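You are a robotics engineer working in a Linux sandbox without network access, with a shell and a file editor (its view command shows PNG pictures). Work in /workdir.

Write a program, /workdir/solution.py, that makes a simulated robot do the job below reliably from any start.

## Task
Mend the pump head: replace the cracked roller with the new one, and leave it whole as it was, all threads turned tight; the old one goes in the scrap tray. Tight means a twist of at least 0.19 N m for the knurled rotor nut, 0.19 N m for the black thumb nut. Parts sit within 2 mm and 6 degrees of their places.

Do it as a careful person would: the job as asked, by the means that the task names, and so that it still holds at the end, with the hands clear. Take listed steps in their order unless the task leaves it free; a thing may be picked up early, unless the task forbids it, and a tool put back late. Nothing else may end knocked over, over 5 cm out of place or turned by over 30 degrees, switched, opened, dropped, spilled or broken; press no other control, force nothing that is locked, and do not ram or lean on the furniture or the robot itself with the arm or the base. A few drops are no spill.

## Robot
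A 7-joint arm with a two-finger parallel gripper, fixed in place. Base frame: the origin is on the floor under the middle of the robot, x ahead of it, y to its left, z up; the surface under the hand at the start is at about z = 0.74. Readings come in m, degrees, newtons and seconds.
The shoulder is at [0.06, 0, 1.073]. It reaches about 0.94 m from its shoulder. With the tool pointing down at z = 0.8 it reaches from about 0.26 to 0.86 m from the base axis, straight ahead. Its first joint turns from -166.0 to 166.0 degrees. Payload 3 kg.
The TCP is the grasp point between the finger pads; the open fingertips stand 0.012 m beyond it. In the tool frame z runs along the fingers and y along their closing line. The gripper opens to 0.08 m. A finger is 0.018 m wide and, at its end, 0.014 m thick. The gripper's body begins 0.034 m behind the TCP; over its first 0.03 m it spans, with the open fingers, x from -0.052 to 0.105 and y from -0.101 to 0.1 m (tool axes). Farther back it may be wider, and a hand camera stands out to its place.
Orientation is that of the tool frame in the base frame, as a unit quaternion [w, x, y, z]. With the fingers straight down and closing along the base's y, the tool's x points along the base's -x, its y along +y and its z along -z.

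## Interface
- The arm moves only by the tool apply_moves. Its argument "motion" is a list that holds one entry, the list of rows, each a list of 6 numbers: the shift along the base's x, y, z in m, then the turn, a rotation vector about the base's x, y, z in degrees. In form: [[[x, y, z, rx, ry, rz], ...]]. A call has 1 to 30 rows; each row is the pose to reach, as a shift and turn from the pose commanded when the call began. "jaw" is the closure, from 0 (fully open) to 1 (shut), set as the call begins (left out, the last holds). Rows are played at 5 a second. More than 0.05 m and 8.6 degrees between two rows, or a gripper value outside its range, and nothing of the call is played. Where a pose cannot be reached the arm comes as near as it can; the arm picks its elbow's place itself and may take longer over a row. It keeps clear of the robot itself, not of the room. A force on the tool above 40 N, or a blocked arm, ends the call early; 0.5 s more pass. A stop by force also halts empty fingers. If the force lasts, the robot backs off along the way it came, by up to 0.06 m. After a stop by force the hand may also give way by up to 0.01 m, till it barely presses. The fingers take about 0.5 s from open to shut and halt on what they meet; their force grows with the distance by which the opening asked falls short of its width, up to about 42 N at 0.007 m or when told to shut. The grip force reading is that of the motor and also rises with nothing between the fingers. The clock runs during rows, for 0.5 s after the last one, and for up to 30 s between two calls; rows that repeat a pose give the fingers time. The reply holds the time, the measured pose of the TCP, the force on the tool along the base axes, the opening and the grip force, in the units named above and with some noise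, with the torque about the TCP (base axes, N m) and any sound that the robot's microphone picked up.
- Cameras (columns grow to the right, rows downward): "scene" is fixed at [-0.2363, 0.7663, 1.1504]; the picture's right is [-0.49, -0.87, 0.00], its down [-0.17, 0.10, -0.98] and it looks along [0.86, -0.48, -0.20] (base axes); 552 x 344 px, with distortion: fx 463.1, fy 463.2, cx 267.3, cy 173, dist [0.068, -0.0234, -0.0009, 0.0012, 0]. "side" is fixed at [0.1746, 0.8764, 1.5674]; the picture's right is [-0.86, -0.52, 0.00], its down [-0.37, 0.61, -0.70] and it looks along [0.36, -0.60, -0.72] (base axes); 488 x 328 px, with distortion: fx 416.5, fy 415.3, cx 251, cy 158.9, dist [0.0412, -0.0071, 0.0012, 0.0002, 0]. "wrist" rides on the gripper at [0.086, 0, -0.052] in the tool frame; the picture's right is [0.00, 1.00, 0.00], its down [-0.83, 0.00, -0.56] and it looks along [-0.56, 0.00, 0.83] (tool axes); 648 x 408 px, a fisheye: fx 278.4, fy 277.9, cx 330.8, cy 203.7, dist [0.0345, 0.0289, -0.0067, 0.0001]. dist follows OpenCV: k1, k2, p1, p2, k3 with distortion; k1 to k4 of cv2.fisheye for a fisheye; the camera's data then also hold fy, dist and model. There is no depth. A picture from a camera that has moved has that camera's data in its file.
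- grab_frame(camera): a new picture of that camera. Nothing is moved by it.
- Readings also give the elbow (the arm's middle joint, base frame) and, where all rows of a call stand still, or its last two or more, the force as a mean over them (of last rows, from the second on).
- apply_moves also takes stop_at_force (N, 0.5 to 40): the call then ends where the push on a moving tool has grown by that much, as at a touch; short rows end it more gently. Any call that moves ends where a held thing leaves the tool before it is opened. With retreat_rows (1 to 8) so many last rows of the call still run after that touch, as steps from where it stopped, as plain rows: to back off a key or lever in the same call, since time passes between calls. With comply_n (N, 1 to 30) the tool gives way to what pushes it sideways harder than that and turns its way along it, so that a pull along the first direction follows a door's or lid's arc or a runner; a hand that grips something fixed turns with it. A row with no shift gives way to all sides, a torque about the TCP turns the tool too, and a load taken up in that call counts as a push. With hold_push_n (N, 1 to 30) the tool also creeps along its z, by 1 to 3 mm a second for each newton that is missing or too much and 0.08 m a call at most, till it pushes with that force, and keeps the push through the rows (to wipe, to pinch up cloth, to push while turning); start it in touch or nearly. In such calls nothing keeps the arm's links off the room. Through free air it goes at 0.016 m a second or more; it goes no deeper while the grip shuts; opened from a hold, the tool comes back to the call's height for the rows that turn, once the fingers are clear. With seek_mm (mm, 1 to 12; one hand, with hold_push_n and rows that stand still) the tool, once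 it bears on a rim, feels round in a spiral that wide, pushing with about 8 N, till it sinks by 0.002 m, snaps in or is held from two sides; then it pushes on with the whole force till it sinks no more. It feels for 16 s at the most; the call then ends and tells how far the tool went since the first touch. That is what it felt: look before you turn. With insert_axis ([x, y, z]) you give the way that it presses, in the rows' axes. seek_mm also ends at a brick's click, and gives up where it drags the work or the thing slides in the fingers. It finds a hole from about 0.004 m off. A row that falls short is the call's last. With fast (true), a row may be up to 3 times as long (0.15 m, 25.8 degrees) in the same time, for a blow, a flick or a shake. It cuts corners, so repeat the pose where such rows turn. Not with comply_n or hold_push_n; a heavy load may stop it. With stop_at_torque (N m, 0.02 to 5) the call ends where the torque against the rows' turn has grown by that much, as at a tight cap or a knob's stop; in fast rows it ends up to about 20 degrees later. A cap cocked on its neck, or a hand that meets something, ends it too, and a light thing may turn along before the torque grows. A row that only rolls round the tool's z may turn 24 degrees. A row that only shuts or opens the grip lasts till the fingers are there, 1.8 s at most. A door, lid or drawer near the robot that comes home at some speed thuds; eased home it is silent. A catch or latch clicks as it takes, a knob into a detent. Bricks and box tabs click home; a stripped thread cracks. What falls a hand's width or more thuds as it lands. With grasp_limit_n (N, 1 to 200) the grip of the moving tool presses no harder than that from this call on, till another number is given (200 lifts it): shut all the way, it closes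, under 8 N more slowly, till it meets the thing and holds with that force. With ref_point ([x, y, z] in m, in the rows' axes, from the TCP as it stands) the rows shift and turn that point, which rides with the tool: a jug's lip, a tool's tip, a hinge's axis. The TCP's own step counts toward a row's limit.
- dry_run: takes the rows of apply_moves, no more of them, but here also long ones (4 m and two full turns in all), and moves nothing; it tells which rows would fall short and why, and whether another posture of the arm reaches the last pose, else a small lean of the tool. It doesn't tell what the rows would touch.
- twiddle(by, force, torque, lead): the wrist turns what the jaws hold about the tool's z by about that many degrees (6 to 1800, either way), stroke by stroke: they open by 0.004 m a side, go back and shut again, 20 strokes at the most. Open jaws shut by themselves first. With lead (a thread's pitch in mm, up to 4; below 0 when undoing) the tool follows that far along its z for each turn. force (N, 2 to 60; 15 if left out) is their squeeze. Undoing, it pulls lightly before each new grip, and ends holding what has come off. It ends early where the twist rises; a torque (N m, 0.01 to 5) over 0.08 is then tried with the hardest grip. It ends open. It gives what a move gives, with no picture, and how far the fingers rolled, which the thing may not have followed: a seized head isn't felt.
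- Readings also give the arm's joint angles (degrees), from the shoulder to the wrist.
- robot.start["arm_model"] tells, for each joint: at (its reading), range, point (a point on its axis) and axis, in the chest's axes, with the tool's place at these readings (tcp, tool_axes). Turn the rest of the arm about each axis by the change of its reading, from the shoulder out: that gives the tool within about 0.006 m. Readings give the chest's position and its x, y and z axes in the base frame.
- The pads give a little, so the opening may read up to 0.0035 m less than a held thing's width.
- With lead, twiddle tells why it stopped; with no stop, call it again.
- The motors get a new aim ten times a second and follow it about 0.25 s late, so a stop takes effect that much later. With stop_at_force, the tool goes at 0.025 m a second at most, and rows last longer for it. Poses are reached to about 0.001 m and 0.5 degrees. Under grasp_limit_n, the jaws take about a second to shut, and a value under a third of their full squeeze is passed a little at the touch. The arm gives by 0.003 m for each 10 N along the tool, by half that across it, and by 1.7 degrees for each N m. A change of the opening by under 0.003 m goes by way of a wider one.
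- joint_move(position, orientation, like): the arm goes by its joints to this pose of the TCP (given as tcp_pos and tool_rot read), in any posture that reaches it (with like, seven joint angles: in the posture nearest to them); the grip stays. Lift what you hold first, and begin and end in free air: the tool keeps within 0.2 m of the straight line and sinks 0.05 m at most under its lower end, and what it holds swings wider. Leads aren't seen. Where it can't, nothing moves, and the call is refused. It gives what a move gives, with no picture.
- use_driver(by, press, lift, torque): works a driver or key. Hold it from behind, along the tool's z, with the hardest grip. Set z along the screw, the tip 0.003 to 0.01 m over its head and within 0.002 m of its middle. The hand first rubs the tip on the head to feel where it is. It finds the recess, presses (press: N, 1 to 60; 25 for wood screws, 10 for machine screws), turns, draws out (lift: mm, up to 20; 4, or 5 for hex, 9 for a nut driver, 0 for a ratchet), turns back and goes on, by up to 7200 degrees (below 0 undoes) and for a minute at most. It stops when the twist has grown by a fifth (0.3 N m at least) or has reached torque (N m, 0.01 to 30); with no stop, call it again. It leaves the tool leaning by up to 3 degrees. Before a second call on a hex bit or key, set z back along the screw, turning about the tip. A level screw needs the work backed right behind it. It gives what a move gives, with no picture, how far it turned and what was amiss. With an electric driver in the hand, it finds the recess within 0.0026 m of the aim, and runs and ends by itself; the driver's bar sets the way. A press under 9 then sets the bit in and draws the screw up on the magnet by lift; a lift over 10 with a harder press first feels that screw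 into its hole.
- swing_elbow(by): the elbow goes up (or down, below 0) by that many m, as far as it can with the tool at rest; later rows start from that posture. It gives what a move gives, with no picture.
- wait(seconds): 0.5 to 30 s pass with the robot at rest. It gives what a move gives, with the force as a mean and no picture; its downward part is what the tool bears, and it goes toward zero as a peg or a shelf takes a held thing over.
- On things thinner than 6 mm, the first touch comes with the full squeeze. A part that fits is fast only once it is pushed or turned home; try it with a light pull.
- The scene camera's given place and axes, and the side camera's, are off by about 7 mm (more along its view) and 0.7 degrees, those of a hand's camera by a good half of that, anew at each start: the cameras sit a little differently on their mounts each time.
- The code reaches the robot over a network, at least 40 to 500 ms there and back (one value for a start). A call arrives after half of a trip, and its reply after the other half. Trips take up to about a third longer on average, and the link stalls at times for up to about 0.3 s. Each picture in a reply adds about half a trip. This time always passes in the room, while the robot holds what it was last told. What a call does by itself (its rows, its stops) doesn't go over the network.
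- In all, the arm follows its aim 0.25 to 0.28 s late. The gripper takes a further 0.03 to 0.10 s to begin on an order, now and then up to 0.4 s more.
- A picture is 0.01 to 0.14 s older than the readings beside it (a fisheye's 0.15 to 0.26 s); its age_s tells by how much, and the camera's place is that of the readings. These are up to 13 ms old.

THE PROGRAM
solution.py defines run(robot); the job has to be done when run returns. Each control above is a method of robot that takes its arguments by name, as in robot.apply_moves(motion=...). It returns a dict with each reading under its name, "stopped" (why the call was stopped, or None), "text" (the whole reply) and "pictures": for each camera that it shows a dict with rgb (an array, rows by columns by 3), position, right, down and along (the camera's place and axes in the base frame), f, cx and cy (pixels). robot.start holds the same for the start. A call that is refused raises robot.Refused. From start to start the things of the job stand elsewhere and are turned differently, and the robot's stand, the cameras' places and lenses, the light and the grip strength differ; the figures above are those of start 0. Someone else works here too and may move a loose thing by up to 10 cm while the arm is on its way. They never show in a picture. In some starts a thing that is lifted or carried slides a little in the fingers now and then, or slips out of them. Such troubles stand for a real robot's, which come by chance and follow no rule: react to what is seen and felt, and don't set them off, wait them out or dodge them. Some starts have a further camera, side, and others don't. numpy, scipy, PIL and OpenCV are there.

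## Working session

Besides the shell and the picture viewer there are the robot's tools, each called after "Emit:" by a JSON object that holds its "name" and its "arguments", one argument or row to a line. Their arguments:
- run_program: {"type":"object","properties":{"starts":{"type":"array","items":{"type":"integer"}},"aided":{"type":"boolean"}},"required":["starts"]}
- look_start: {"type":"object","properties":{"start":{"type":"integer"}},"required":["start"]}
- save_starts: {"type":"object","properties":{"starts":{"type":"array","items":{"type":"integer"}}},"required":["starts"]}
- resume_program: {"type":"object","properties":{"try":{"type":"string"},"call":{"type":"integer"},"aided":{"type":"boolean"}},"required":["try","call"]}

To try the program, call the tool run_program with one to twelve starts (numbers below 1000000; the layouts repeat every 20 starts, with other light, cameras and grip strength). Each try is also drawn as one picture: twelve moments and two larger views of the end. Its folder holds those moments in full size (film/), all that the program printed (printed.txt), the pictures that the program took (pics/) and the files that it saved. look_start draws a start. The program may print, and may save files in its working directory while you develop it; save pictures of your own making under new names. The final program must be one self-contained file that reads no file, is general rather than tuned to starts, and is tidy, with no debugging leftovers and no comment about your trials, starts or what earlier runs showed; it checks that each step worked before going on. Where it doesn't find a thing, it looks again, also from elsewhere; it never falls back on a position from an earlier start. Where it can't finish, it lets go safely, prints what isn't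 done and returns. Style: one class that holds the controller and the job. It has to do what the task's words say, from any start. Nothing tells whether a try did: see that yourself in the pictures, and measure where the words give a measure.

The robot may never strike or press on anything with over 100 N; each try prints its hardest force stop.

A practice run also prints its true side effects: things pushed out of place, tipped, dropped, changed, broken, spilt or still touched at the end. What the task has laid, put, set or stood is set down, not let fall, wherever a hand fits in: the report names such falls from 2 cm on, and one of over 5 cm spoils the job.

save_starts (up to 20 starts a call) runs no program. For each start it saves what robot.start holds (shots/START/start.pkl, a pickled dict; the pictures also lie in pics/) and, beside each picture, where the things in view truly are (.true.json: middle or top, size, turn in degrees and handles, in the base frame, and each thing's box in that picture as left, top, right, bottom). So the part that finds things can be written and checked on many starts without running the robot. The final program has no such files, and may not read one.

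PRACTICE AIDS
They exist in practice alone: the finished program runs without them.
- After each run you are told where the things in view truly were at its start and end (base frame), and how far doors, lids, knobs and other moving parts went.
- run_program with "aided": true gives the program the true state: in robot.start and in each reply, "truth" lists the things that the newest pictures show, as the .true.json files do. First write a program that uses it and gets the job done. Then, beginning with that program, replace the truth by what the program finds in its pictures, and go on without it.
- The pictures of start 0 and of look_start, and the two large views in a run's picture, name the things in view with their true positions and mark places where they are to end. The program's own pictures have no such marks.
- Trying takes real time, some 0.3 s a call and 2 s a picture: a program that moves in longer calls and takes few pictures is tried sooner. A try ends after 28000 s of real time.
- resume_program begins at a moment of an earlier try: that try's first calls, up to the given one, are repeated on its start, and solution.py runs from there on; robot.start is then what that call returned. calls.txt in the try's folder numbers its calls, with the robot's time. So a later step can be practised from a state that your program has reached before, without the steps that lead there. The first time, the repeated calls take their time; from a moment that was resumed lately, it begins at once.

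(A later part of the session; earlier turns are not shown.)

```bash
cd /workdir; ls; cat vis.py; cat lib.py; cat mos.py
```

```text
__pycache__
cal0.py
lib.py
mos.py
pics
runs
shots
solution.py
start0
t.py
tmp
vis.py
import numpy as np, cv2, json, glob
from scipy.spatial.transform import Rotation as Rot
from scipy.optimize import least_squares
from scipy.ndimage import map_coordinates
np.set_printoptions(precision=4,suppress=True,linewidth=160)
def load(f):
    d=json.load(open(f[:-4]+'.json')); d['rgb']=cv2.imread(f)[:,:,::-1].copy(); return d
def axes(p,m=None):
    R=np.array([p['right'],p['down'],p['along']]).T; R=Rot.from_matrix(R).as_matrix(); t=np.array(p['position'],float)
    if m is not None: t=t+R@m[:3]; R=R@Rot.from_rotvec(m[3:]).as_matrix()
    return R,t
def proj(p,P,m=None):
    R,t=axes(p,m); c=(np.asarray(P)-t)@R; k=p['dist']
    if p['model']=='fisheye':
        r=np.hypot(c[...,0],c[...,1])+1e-12; th=np.arctan2(r,c[...,2]); t2=th*th
        s=th*(1+t2*(k[0]+t2*(k[1]+t2*(k[2]+t2*k[3]))))/r; x,y=c[...,0]*s,c[...,1]*s
    else:
        a,b=c[...,0]/c[...,2],c[...,1]/c[...,2]; r2=a*a+b*b; s=1+r2*(k[0]+r2*(k[1]+r2*k[4]))
        x=a*s+2*k[2]*a*b+k[3]*(r2+2*a*a); y=b*s+k[2]*(r2+2*b*b)+2*k[3]*a*b
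    return np.stack([p['f']*x+p['cx'],p['fy']*y+p['cy']],-1)
def frame(o,yaw):
    a=np.radians(yaw); M=np.array([[np.cos(a),-np.sin(a),0],[np.sin(a),np.cos(a),0],[0,0,1]])
    return (lambda P: np.asarray(P)@M.T+np.r_[o[:2],0]),(lambda P:(np.asarray(P)-np.r_[o[:2],0])@M)
def ortho(p,W,z,u0,u1,v0,v1,res,m=None,grid=0.01):
    u,v=np.meshgrid(np.arange(u0,u1,res),np.arange(v1,v0,-res))
    q=proj(p,W(np.stack([u,v,u*0+z],-1)),m).astype(np.float32)
    im=cv2.remap(p['rgb'][:,:,::-1],q[...,0],q[...,1],cv2.INTER_CUBIC).copy()
    if grid:
        ov=im.copy()
        for a in np.arange(np.ceil(u0/grid-1e-6),u1/grid):
            x=int(round((a*grid-u0)/res)); cv2.line(ov,(x,0),(x,9999),(0,255,255) if a%5==0 else (0,200,0),1)
            if a%5==0: cv2.putText(im,f'{a*grid*1000:.0f}',(x+2,12),0,.45,(0,0,255),1);cv2.putText(ov,f'{a*grid*1000:.0f}',(x+2,12),0,.45,(0,0,255),1)
        for a in np.arange(np.ceil(v0/grid-1e-6),v1/grid):
            y=int(round((v1-a*grid)/res)); cv2.line(ov,(0,y),(9999,y),(0,255,255) if a%5==0 else (0,200,0),1)
            if a%5==0: cv2.putText(im,f'{a*grid*1000:.0f}',(2,y-2),0,.45,(0,0,255),1);cv2.putText(ov,f'{a*grid*1000:.0f}',(2,y-2),0,.45,(0,0,255),1)
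        im=cv2.addWeighted(im,.75,ov,.25,0)
    return im
def truth(i):
    T={}
    for f in glob.glob(f'/workdir/shots/{i%20}/pics/*.true.json'):
        for t in json.load(open(f))['things']: T[(t['name'],tuple(t.get('centre',t.get('top'))))]=t
    return list(T.values())
def pump(i):
    c=[t for t in truth(i) if t['name']=='pump cover'][0]; W,L=frame(np.array(c['centre']),c['yaw'])
    b=np.round(L([0,0,0]),2); W0,_=frame(np.zeros(2),c['yaw']); return -W0(b)[:2],c['yaw']
def outline(c,r,z0,z1,cam,n=48):
    """silhouette points of an upright cylinder with outward tangents"""
    a=np.arange(n)*2*np.pi/n; d=np.stack([np.cos(a),np.sin(a),0*a],-1)
    facing=((cam-np.r_[c,0])*d).sum(1)>r
    P=np.r_[c,0]+r*d; P[:,2]=np.where(facing,z0,z1); return P,d,facing
def edges(p,P,D,m,reach,sign):
    q=proj(p,P,m); T=np.cross([0,0,1.],D); t=proj(p,P+1e-4*T,m)-q; t/=np.linalg.norm(t,axis=1)[:,None]
    n=np.stack([t[:,1],-t[:,0]],1); n*=np.sign(((proj(p,P+1e-4*D,m)-q)*n).sum(1))[:,None]
    s=np.arange(-reach,reach+.01,.25); S=q[:,None]+s[None,:,None]*n[:,None]
    g=cv2.GaussianBlur(p['rgb'].astype(np.float32).mean(2),(0,0),.6)
    I=map_coordinates(g,[S[...,1],S[...,0]],order=3,mode='nearest'); G=np.gradient(I,.25,axis=1)*sign
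    k=G.argmax(1); ok=(G.max(1)>8)&(k>0)&(k<len(s)-1)&(q[:,0]>3)&(q[:,1]>3)&(q[:,0]<645)&(q[:,1]<365)
    return q+s[k][:,None]*n,n,ok
import numpy as np, os, sys
from scipy.spatial.transform import Rotation as Rot
np.set_printoptions(precision=4,suppress=True,linewidth=160)
def quat(q): return Rot.from_quat([q[1],q[2],q[3],q[0]])
def down(yaw):
    c,s=np.cos(np.radians(yaw)),np.sin(np.radians(yaw))
    return Rot.from_matrix(np.array([[c,s,0],[s,-c,0],[0,0,-1]]))
SKIP=('time_s','tcp_pos','tool_rot','ft_force','moment','grip_width','grasp_force','joint angles','elbow','chest','joints allow','truth')
class X:
    def __init__(s,robot,o,yaw):
        s.rb=robot; s.r=robot.start; s.o=np.array(o); s.yaw=yaw; a=np.radians(yaw)
        s.M=np.array([[np.cos(a),-np.sin(a),0],[np.sin(a),np.cos(a),0],[0,0,1]])
    def W(s,u,v,z): return s.M@np.array([u,v,z])+np.r_[s.o,0]
    def L(s,p): return s.M.T@(np.array(p)-np.r_[s.o,0])
    def pos(s): return s.L(s.r['tcp_pos'])
    def ty(s):
        m=s.M.T@quat(s.r['tool_rot']).as_matrix(); return np.degrees(np.arctan2(m[1,0],m[0,0]))
    loud=False
    def show(s,tag):
        r=s.r; st=r['stopped'] or ''
        if not (s.loud or st or tag in('seek','push','say')): return
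        st=st.replace('stopped in row','r').replace('the force on the tool changed by as much as was asked','TOUCH').replace("; the commanded pose now lies on the row's line, as far along as the tool got",'')
        print(f"{tag:5s} t={r['time_s']:.0f} p={np.round(s.pos()*1000,1)} y={s.ty():.1f} F={np.round(s.M.T@r.get('mean force',r['ft_force']),1)} Mz={r['moment'][2]} w={r['grip_width']*1000:.1f}",st[:230],[l for l in r['text'].split('\n') if l.startswith(('sound','heard'))] or '')
    def call(s,name,tag=None,**kw):
        s.r=getattr(s.rb,name)(**kw); s.show(tag or name); return s.r
    def rows(s,rows,tag='rows',**kw):
        return s.call('apply_moves',tag,motion=[[list(map(float,x)) for x in rows]],**kw)
    def go(s,u,v,z,y=None,step=0.03,w=None,hold=1,**kw):
        r=s.r; p=np.array(r['tcp_pos']); R=quat(r['tool_rot'])
        d=s.W(u,v,z)-p; rv=np.zeros(3) if y is None else (down(s.yaw+y)*R.inv()).as_rotvec(degrees=True)
        n=int(max(np.linalg.norm(d)/step,np.linalg.norm(rv)/8))+1
        rows=[np.r_[d,rv]*(i+1)/n for i in range(n)]+[np.r_[d,rv]]*hold
        if w is not None: kw['jaw']=1-w/0.08
        return s.rows(rows,'go',**kw)
    def rel(s,du,dv,dz,dy=0,step=0.01,hold=1,**kw):
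        d=s.M@np.array([du,dv,dz]); n=int(max(np.linalg.norm(d)/step,abs(dy)/8))+1
        return s.rows([np.r_[d,0,0,dy]*(i+1)/n for i in range(n)]+[np.r_[d,0,0,dy]]*hold,'rel',**kw)
    def fine(s,u,v,z,y,tol=0.0003,**kw):
        s.go(u,v,z,y,**kw)
        for i in range(3):
            if np.linalg.norm(s.pos()-[u,v,z])<tol: break
            s.go(u,v,z,y)
    def jaw(s,w,**kw): return s.rows([[0]*6]*2,'jaw',jaw=1-w/0.08,**kw)
    def pic(s,cam='wrist',names=()):
        g=s.rb.grab_frame(camera=cam)
        for t in g.get('truth',[]):
            if t['name'] in names and np.linalg.norm(s.L(t['centre'])[:2]-s.pos()[:2])<0.03: print('    truth',t['name'],np.round(s.L(t['centre'])*1000,1),t['yaw']-s.yaw,t['tilt'],t['foot_top_z'])
        return g
def setup(robot):
    c=[t for t in robot.start['truth'] if t['name']=='pump cover'][0]
    x=X(robot,c['centre'][:2],c['yaw']); b=np.round(x.L([0,0,0]),2); x.o=-(x.M@b)[:2]; return x
def roll(x,deg,jaw,pre=1,tag='roll',**kw):
    n=int(np.ceil(abs(deg)/23.5)); z=quat(x.r['tool_rot']).as_matrix()[:,2]
    return x.rows([[0]*6]*pre+[[0,0,0,0,0,-deg*(i+1)/n] for i in range(n)],tag,jaw=jaw,**kw)
def j7(x): return x.r['joint angles'][6]
def unscrew(x,u,v,z,name,lead=0.001,zmax=1):
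    x.go(u,v,z+0.035,-90,w=0.036)
    roll(x,110-j7(x),1-0.036/0.08,0)
    x.go(u,v,z+0.015,x.ty()); x.go(u,v,z,x.ty(),step=0.004,stop_at_force=6)
    x.jaw(0,grasp_limit_n=200)
    for i in range(4): x.rel(0,0,0,2,hold=2)
    tot=8
    for k in range(12):
        d=-200-j7(x); roll(x,d,1,1 if k else 0); tot-=d
        print('turns',tot/360)
        if tot>5.8*360:
            z0=x.pos()[2]; x.rel(0,0,0.006,step=0.003,stop_at_force=5)
            if not x.r['stopped']: break
        roll(x,110-j7(x),1-0.034/0.08,1,'back')
        if k%3==2 or tot>5.8*360: x.go(u,v,min(zmax,z+lead*tot/360),x.ty()); x.pic(names=[name])
    x.rel(0,0,0.01); x.go(u,v,0.945,x.ty(),step=0.01); roll(x,x.ty()+90 if -210<x.ty()<150 else 0,1,0); x.go(u,v,0.945,-90); x.pic(names=[name])
def park(x,u,v,z,w,name,yaw=-90):
    x.go(u,v,0.945,yaw); x.go(u,v,z+0.012,yaw); x.pic(names=[name]); x.rel(0,0,-0.02,step=0.003,stop_at_force=3); x.jaw(w); x.rel(0,0,0.03); x.pic(names=[name]); x.go(u,v,0.945,-90)
def take(x,u,v,z,w,yaw,name,f=15):
    x.go(u,v,0.945,yaw,w=w); x.pic(names=[name]); x.go(u,v,z+0.015,yaw,step=0.005,stop_at_force=5); x.go(u,v,z,yaw,step=0.003,stop_at_force=5); x.pic()
    x.jaw(0,grasp_limit_n=f); x.go(u,v,z+0.03,None,step=0.003,stop_at_force=10); x.pic(names=[name]); x.go(u,v,0.945,None)
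def tr(x,name,near):
    g=x.rb.grab_frame(camera='wrist'); c=[x.L(t.get('centre',t.get('top'))) for t in g['truth'] if t['name']==name]
    return min(c,key=lambda p:np.hypot(*(p[:2]-near)))
def fetch(x,u,v,z,w,yaw,name,f=15):
    x.go(u,v,0.945,yaw,w=w); x.go(u,v,z+0.06,yaw); x.pic(); x.go(u,v,z+0.025,yaw); x.pic(names=[name]); x.go(u,v,z,yaw,step=0.005,stop_at_force=5); x.pic()
    x.jaw(0,grasp_limit_n=f); x.go(u,v,z+0.05,None); x.pic(names=[name]); x.go(u,v,0.945,None)
def insert(x,u,v,ztop,zseat,yaw,name,F=10):
    x.go(u,v,0.945,yaw); x.go(u,v,ztop+0.012,yaw,step=0.01,stop_at_force=5); x.go(u,v,ztop+0.003,yaw); x.pic(names=[name])
    x.go(u,v,zseat-0.004,None,step=0.002,stop_at_force=F); x.call('wait',seconds=0.5); x.pic(names=[name])
    if x.pos()[2]>zseat+0.002:
        x.rows([[0]*6]*5,'seek',hold_push_n=10,seek_mm=3); x.pic(names=[name])
def leave(x,w,name):
    x.jaw(w); p=x.pos(); x.go(p[0],p[1],0.945,None,step=0.015); x.pic(names=[name])
def screw(x,u,v,z,name,zmin=0):
    x.go(u,v,0.945,-90); roll(x,-200-j7(x),1,0); y=x.ty()
    x.go(u,v,z+0.016,y,step=0.01); x.pic(names=[name]); x.go(u,v,z+0.003,None,step=0.002,stop_at_force=5); x.call('wait',seconds=0.5); x.pic(names=[name])
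    x.rows([[0]*6]*3,'push',hold_push_n=4)
    tot=0
    for k in range(14):
        a=j7(x); y0=x.ty(); d=100-a
        if k<2: roll(x,d,1,1 if k else 0,hold_push_n=4,stop_at_torque=0.15)
        else: roll(x,d,1,1,stop_at_torque=0.15)
        tot+=(y0-x.ty())%360; print('turns',tot/360); x.pic(names=[name]) if k in(0,1,4) else None
        if x.r['stopped']: break
        roll(x,-200-j7(x),1-0.034/0.08,1,'back')
        x.go(u,v,max(zmin,z+0.0065-0.001*tot/360),x.ty())
    x.call('wait',seconds=0.5)
    for i in range(8):
        x.rel(0,0,0,-2,hold=2); x.show('say')
        if abs(x.r['moment'][2])>0.3: break
    x.pic(names=[name]); leave(x,0.036,name); roll(x,-j7(x),0.55,0)
import sys,cv2,numpy as np,glob,os
# usage: mos.py out cols scale [crop x0,y0,x1,y1 | -] files...
out,cols,sc,crop=sys.argv[1],int(sys.argv[2]),float(sys.argv[3]),sys.argv[4]
ims=[]
for f in sys.argv[5:]:
    im=cv2.imread(f)
    if crop!='-':
        a=list(map(int,crop.split(',')));im=im[a[1]:a[3],a[0]:a[2]]
    im=cv2.resize(im,None,fx=sc,fy=sc,interpolation=cv2.INTER_CUBIC if sc>1 else cv2.INTER_AREA)
    cv2.putText(im,os.path.basename(f)[:-4],(5,18),0,0.55,(0,255,255),2);ims.append(im)
H=max(i.shape[0] for i in ims);W=max(i.shape[1] for i in ims)
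ims=[cv2.copyMakeBorder(i,0,H-i.shape[0],0,W-i.shape[1],0) for i in ims]
while len(ims)%cols: ims.append(ims[0]*0)
cv2.imwrite(out,np.vstack([np.hstack(ims[r:r+cols]) for r in range(0,len(ims),cols)]))
```

```bash
cd /workdir; cat cal0.py; ls runs; ls shots/0 shots/0/pics; cat shots/0/pics/000_wrist.json; cat shots/0/pics/000_wrist.true.json | head -c 3000
```

```text
from vis import *
o,yaw=pump(3); print(o,yaw)
pics=[load(f) for f in sorted(glob.glob('runs/002_start3/pics/*wrist.png'))[1:11]]
x=np.r_[np.zeros(6),0.069,0.0128,0.011,0.901,0.893,0.910]
W,L=frame(o,yaw)
def cyl(x): return [(W([x[6],0,0])[:2],x[7],x[9],.914),(W([-x[6],0,0])[:2],x[7],x[9],.914),(W([0,0,0])[:2],x[8],x[10],x[11])]
for it,reach in enumerate([14,10,6,4,3,2,2]):
    obs=[]
    for p in pics:
        for j,c in enumerate(cyl(x)):
            P,D,f=outline(*c,axes(p,x[:6])[1]); e,n,ok=edges(p,P,D,x[:6],reach,1); obs.append((p,j,D[ok],f[ok],e[ok],n[ok]))
    def res(y):
        r=[];C=cyl(y)
        for p,j,D,f,e,n in obs:
            c=C[j];P=np.r_[c[0],0]+c[1]*D;P[:,2]=np.where(f,c[2],c[3]); r.append(((proj(p,P,y[:6])-e)*n).sum(1))
        return np.concatenate(r+[(y[6:]-x[6:])*(3000 if it<3 else 30)])
    s=least_squares(res,x,loss='cauchy',f_scale=reach/4,x_scale=1e-3); x=s.x; print(np.round(x*1000,2),np.median(abs(s.fun)),len(s.fun))
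np.save('tmp/m3.npy',x[:6]); m=x[:6]
p=load('runs/002_start3/pics/005_wrist.png')
cv2.imwrite('tmp/a.png',np.hstack([ortho(p,W,.81,-.11,.11,-.12,.1,.00027,m),ortho(load('runs/002_start3/pics/007_wrist.png'),W,.81,-.11,.11,-.12,.1,.00027,m)]))
cv2.imwrite('tmp/b.png',ortho(load('runs/002_start3/pics/002_wrist.png'),W,.74,-.6,.6,-.3,.5,.001,m,.02))
002_start3
003_start3
004_start3
005_start10
005_start3
006_start3
007_start3
008_start3
shots/0:
pics
start.pkl

shots/0/pics:
000_scene.json
000_scene.png
000_scene.true.json
000_side.json
000_side.png
000_side.true.json
000_wrist.json
000_wrist.png
000_wrist.true.json
{"position": [0.0703, 0.4711, 1.2266], "right": [-0.0015, 1.0, 0.001], "down": [0.8274, 0.0007, 0.5617], "along": [0.5617, 0.0016, -0.8274], "f": 278.4, "cx": 330.8, "cy": 203.7, "fy": 277.9, "dist": [0.0345, 0.0289, -0.0067, 0.0001], "model": "fisheye", "age_s": 0.216}{"time_s": 0.0, "things": [{"name": "roller", "centre": [0.634, 0.464, 0.831], "size": [0.022, 0.022, 0.026], "yaw": -45.0, "tilt": 0, "foot_top_z": [0.818, 0.844], "box": [322, 295, 331, 306]}, {"name": "roller", "centre": [0.59, 0.452, 0.831], "size": [0.022, 0.022, 0.026], "yaw": -45.0, "tilt": 0, "foot_top_z": [0.818, 0.844], "box": [316, 284, 326, 296]}, {"name": "roller", "centre": [0.463, 0.345, 0.753], "size": [0.022, 0.022, 0.026], "yaw": 147.0, "tilt": 0, "foot_top_z": [0.74, 0.766], "box": [267, 220, 279, 234]}, {"name": "rotor plate", "centre": [0.619, 0.449, 0.853], "size": [0.066, 0.057, 0.017], "yaw": -45.0, "tilt": 0, "foot_top_z": [0.844, 0.861], "box": [304, 293, 330, 309]}, {"name": "pump cover", "centre": [0.615, 0.445, 0.899], "size": [0.166, 0.11, 0.022], "yaw": -45.0, "tilt": 0, "foot_top_z": [0.888, 0.91], "box": [278, 293, 358, 337]}, {"name": "nylon spacer", "centre": [0.566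, 0.494, 0.897], "size": [0.016, 0.016, 0.008], "yaw": -45.0, "tilt": 0, "foot_top_z": [0.893, 0.901]}, {"name": "nylon spacer", "centre": [0.664, 0.397, 0.897], "size": [0.016, 0.016, 0.008], "yaw": -45.0, "tilt": 0, "foot_top_z": [0.893, 0.901]}, {"name": "knurled rotor nut", "centre": [0.615, 0.445, 0.868], "size": [0.026, 0.026, 0.013], "yaw": -45.0, "tilt": 0, "foot_top_z": [0.861, 0.874], "box": [312, 306, 324, 315]}, {"name": "black thumb nut", "centre": [0.566, 0.494, 0.907], "size": [0.026, 0.026, 0.013], "yaw": -45.0, "tilt": 0, "foot_top_z": [0.901, 0.914], "box": [334, 308, 346, 318]}, {"name": "black thumb nut", "centre": [0.664, 0.397, 0.907], "size": [0.026, 0.026, 0.013], "yaw": -45.0, "tilt": 0, "foot_top_z": [0.901, 0.914], "box": [291, 330, 303, 339]}, {"name": "cracked roller", "centre": [0.622, 0.42, 0.831], "size": [0.022, 0.022, 0.026], "yaw": -45.0, "tilt": 0, "foot_top_z": [0.818, 0.844], "box": [303, 291, 313, 304]}, {"name": "scrap", "top": [0.702, 0.193, 0.744], "size": [0.114, 0.084], "yaw": -57.0}]}
```

```bash
cd /workdir; python3 mos.py tmp/a.png 3 0.8 - runs/006_start3/pics/{341,344,346,349,293,295,300,317,319}_wrist.png; python3 mos.py tmp/b.png 3 0.8 - runs/007_start3/pics/{261,263,268,312,314,319,361,364,369,405,407,412}_wrist.png
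```

```text
(no output)
```

View /workdir/tmp/a.png

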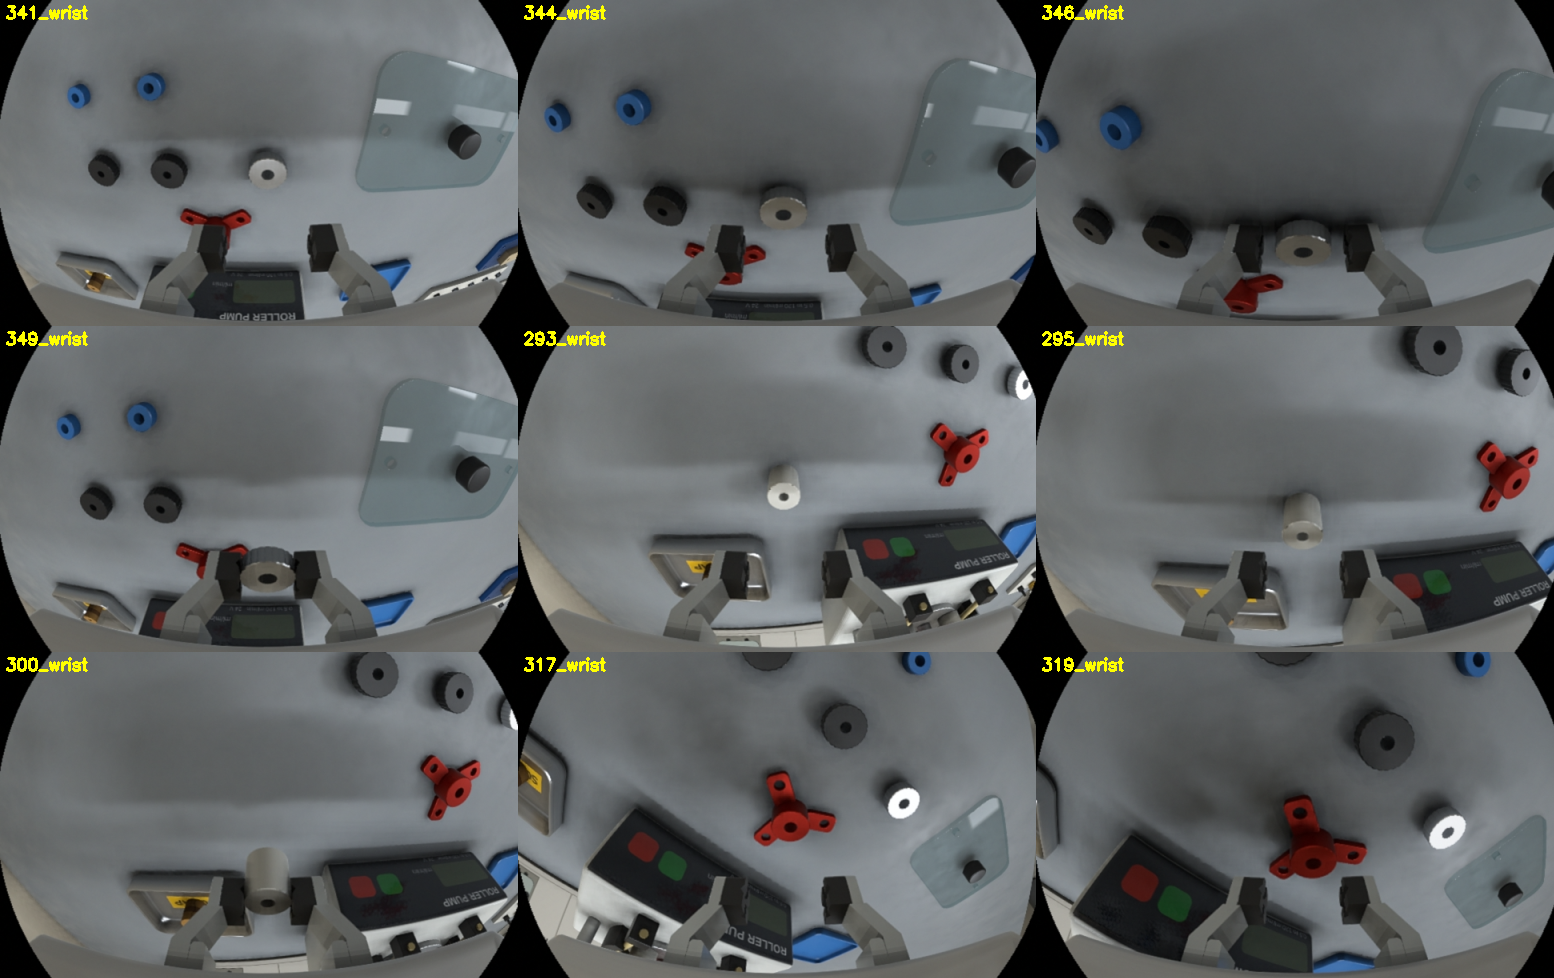

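View /workdir/tmp/b.png

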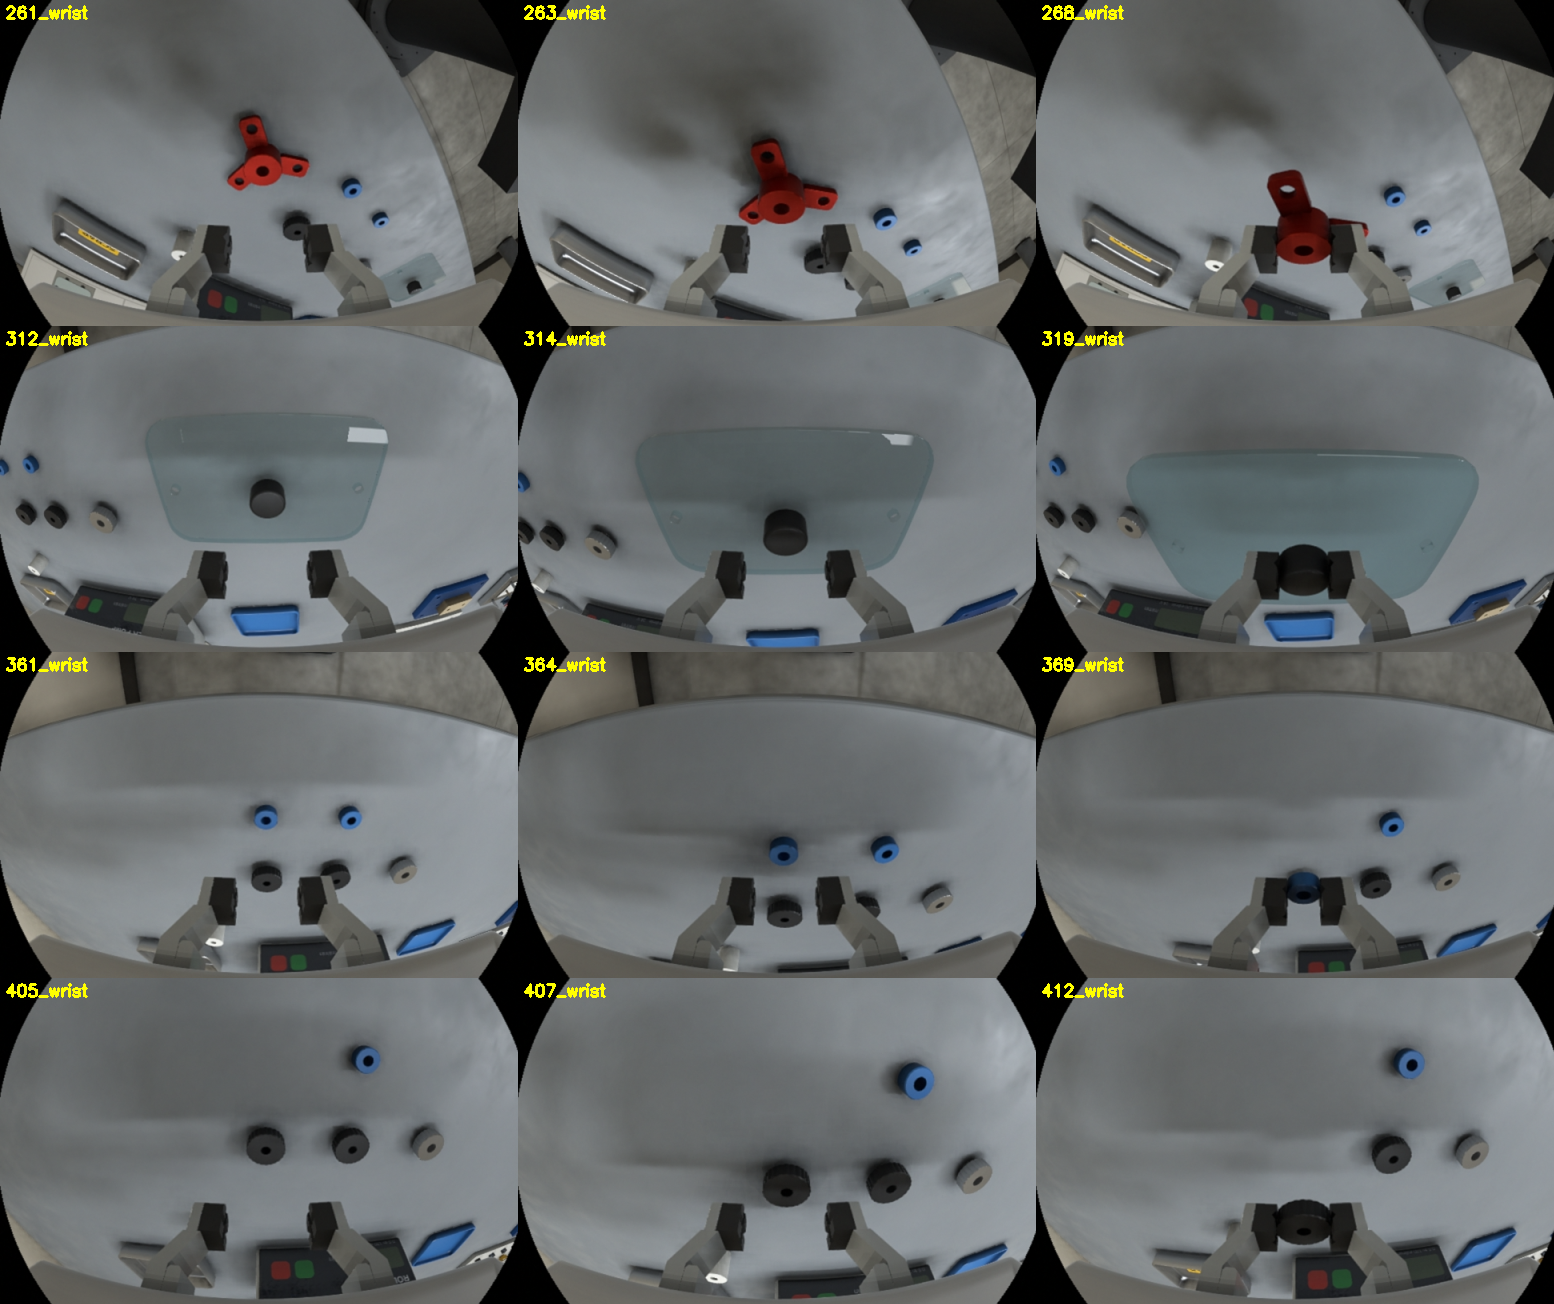

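View /workdir/start0/pics/000_scene.png

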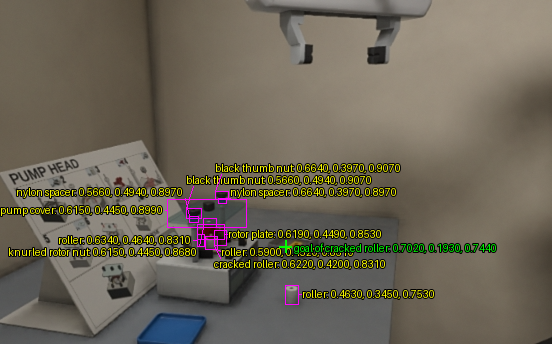

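```bash
cd /workdir; for i in $(seq 0 19); do cp shots/$i/pics/000_wrist.png tmp/w$i.png; cp shots/$i/pics/000_scene.png tmp/s$i.png; done; python3 mos.py tmp/a.png 4 0.65 - tmp/w{0..19}.png; python3 mos.py tmp/b.png 4 0.75 - tmp/s{0..19}.png; ls shots/*/pics/*side.png
```

```text
shots/0/pics/000_side.png
shots/1/pics/000_side.png
shots/10/pics/000_side.png
shots/11/pics/000_side.png
shots/12/pics/000_side.png
shots/13/pics/000_side.png
shots/14/pics/000_side.png
shots/15/pics/000_side.png
shots/16/pics/000_side.png
shots/17/pics/000_side.png
shots/18/pics/000_side.png
shots/19/pics/000_side.png
shots/2/pics/000_side.png
shots/3/pics/000_side.png
shots/4/pics/000_side.png
shots/5/pics/000_side.png
shots/6/pics/000_side.png
shots/7/pics/000_side.png
shots/8/pics/000_side.png
shots/9/pics/000_side.png
```

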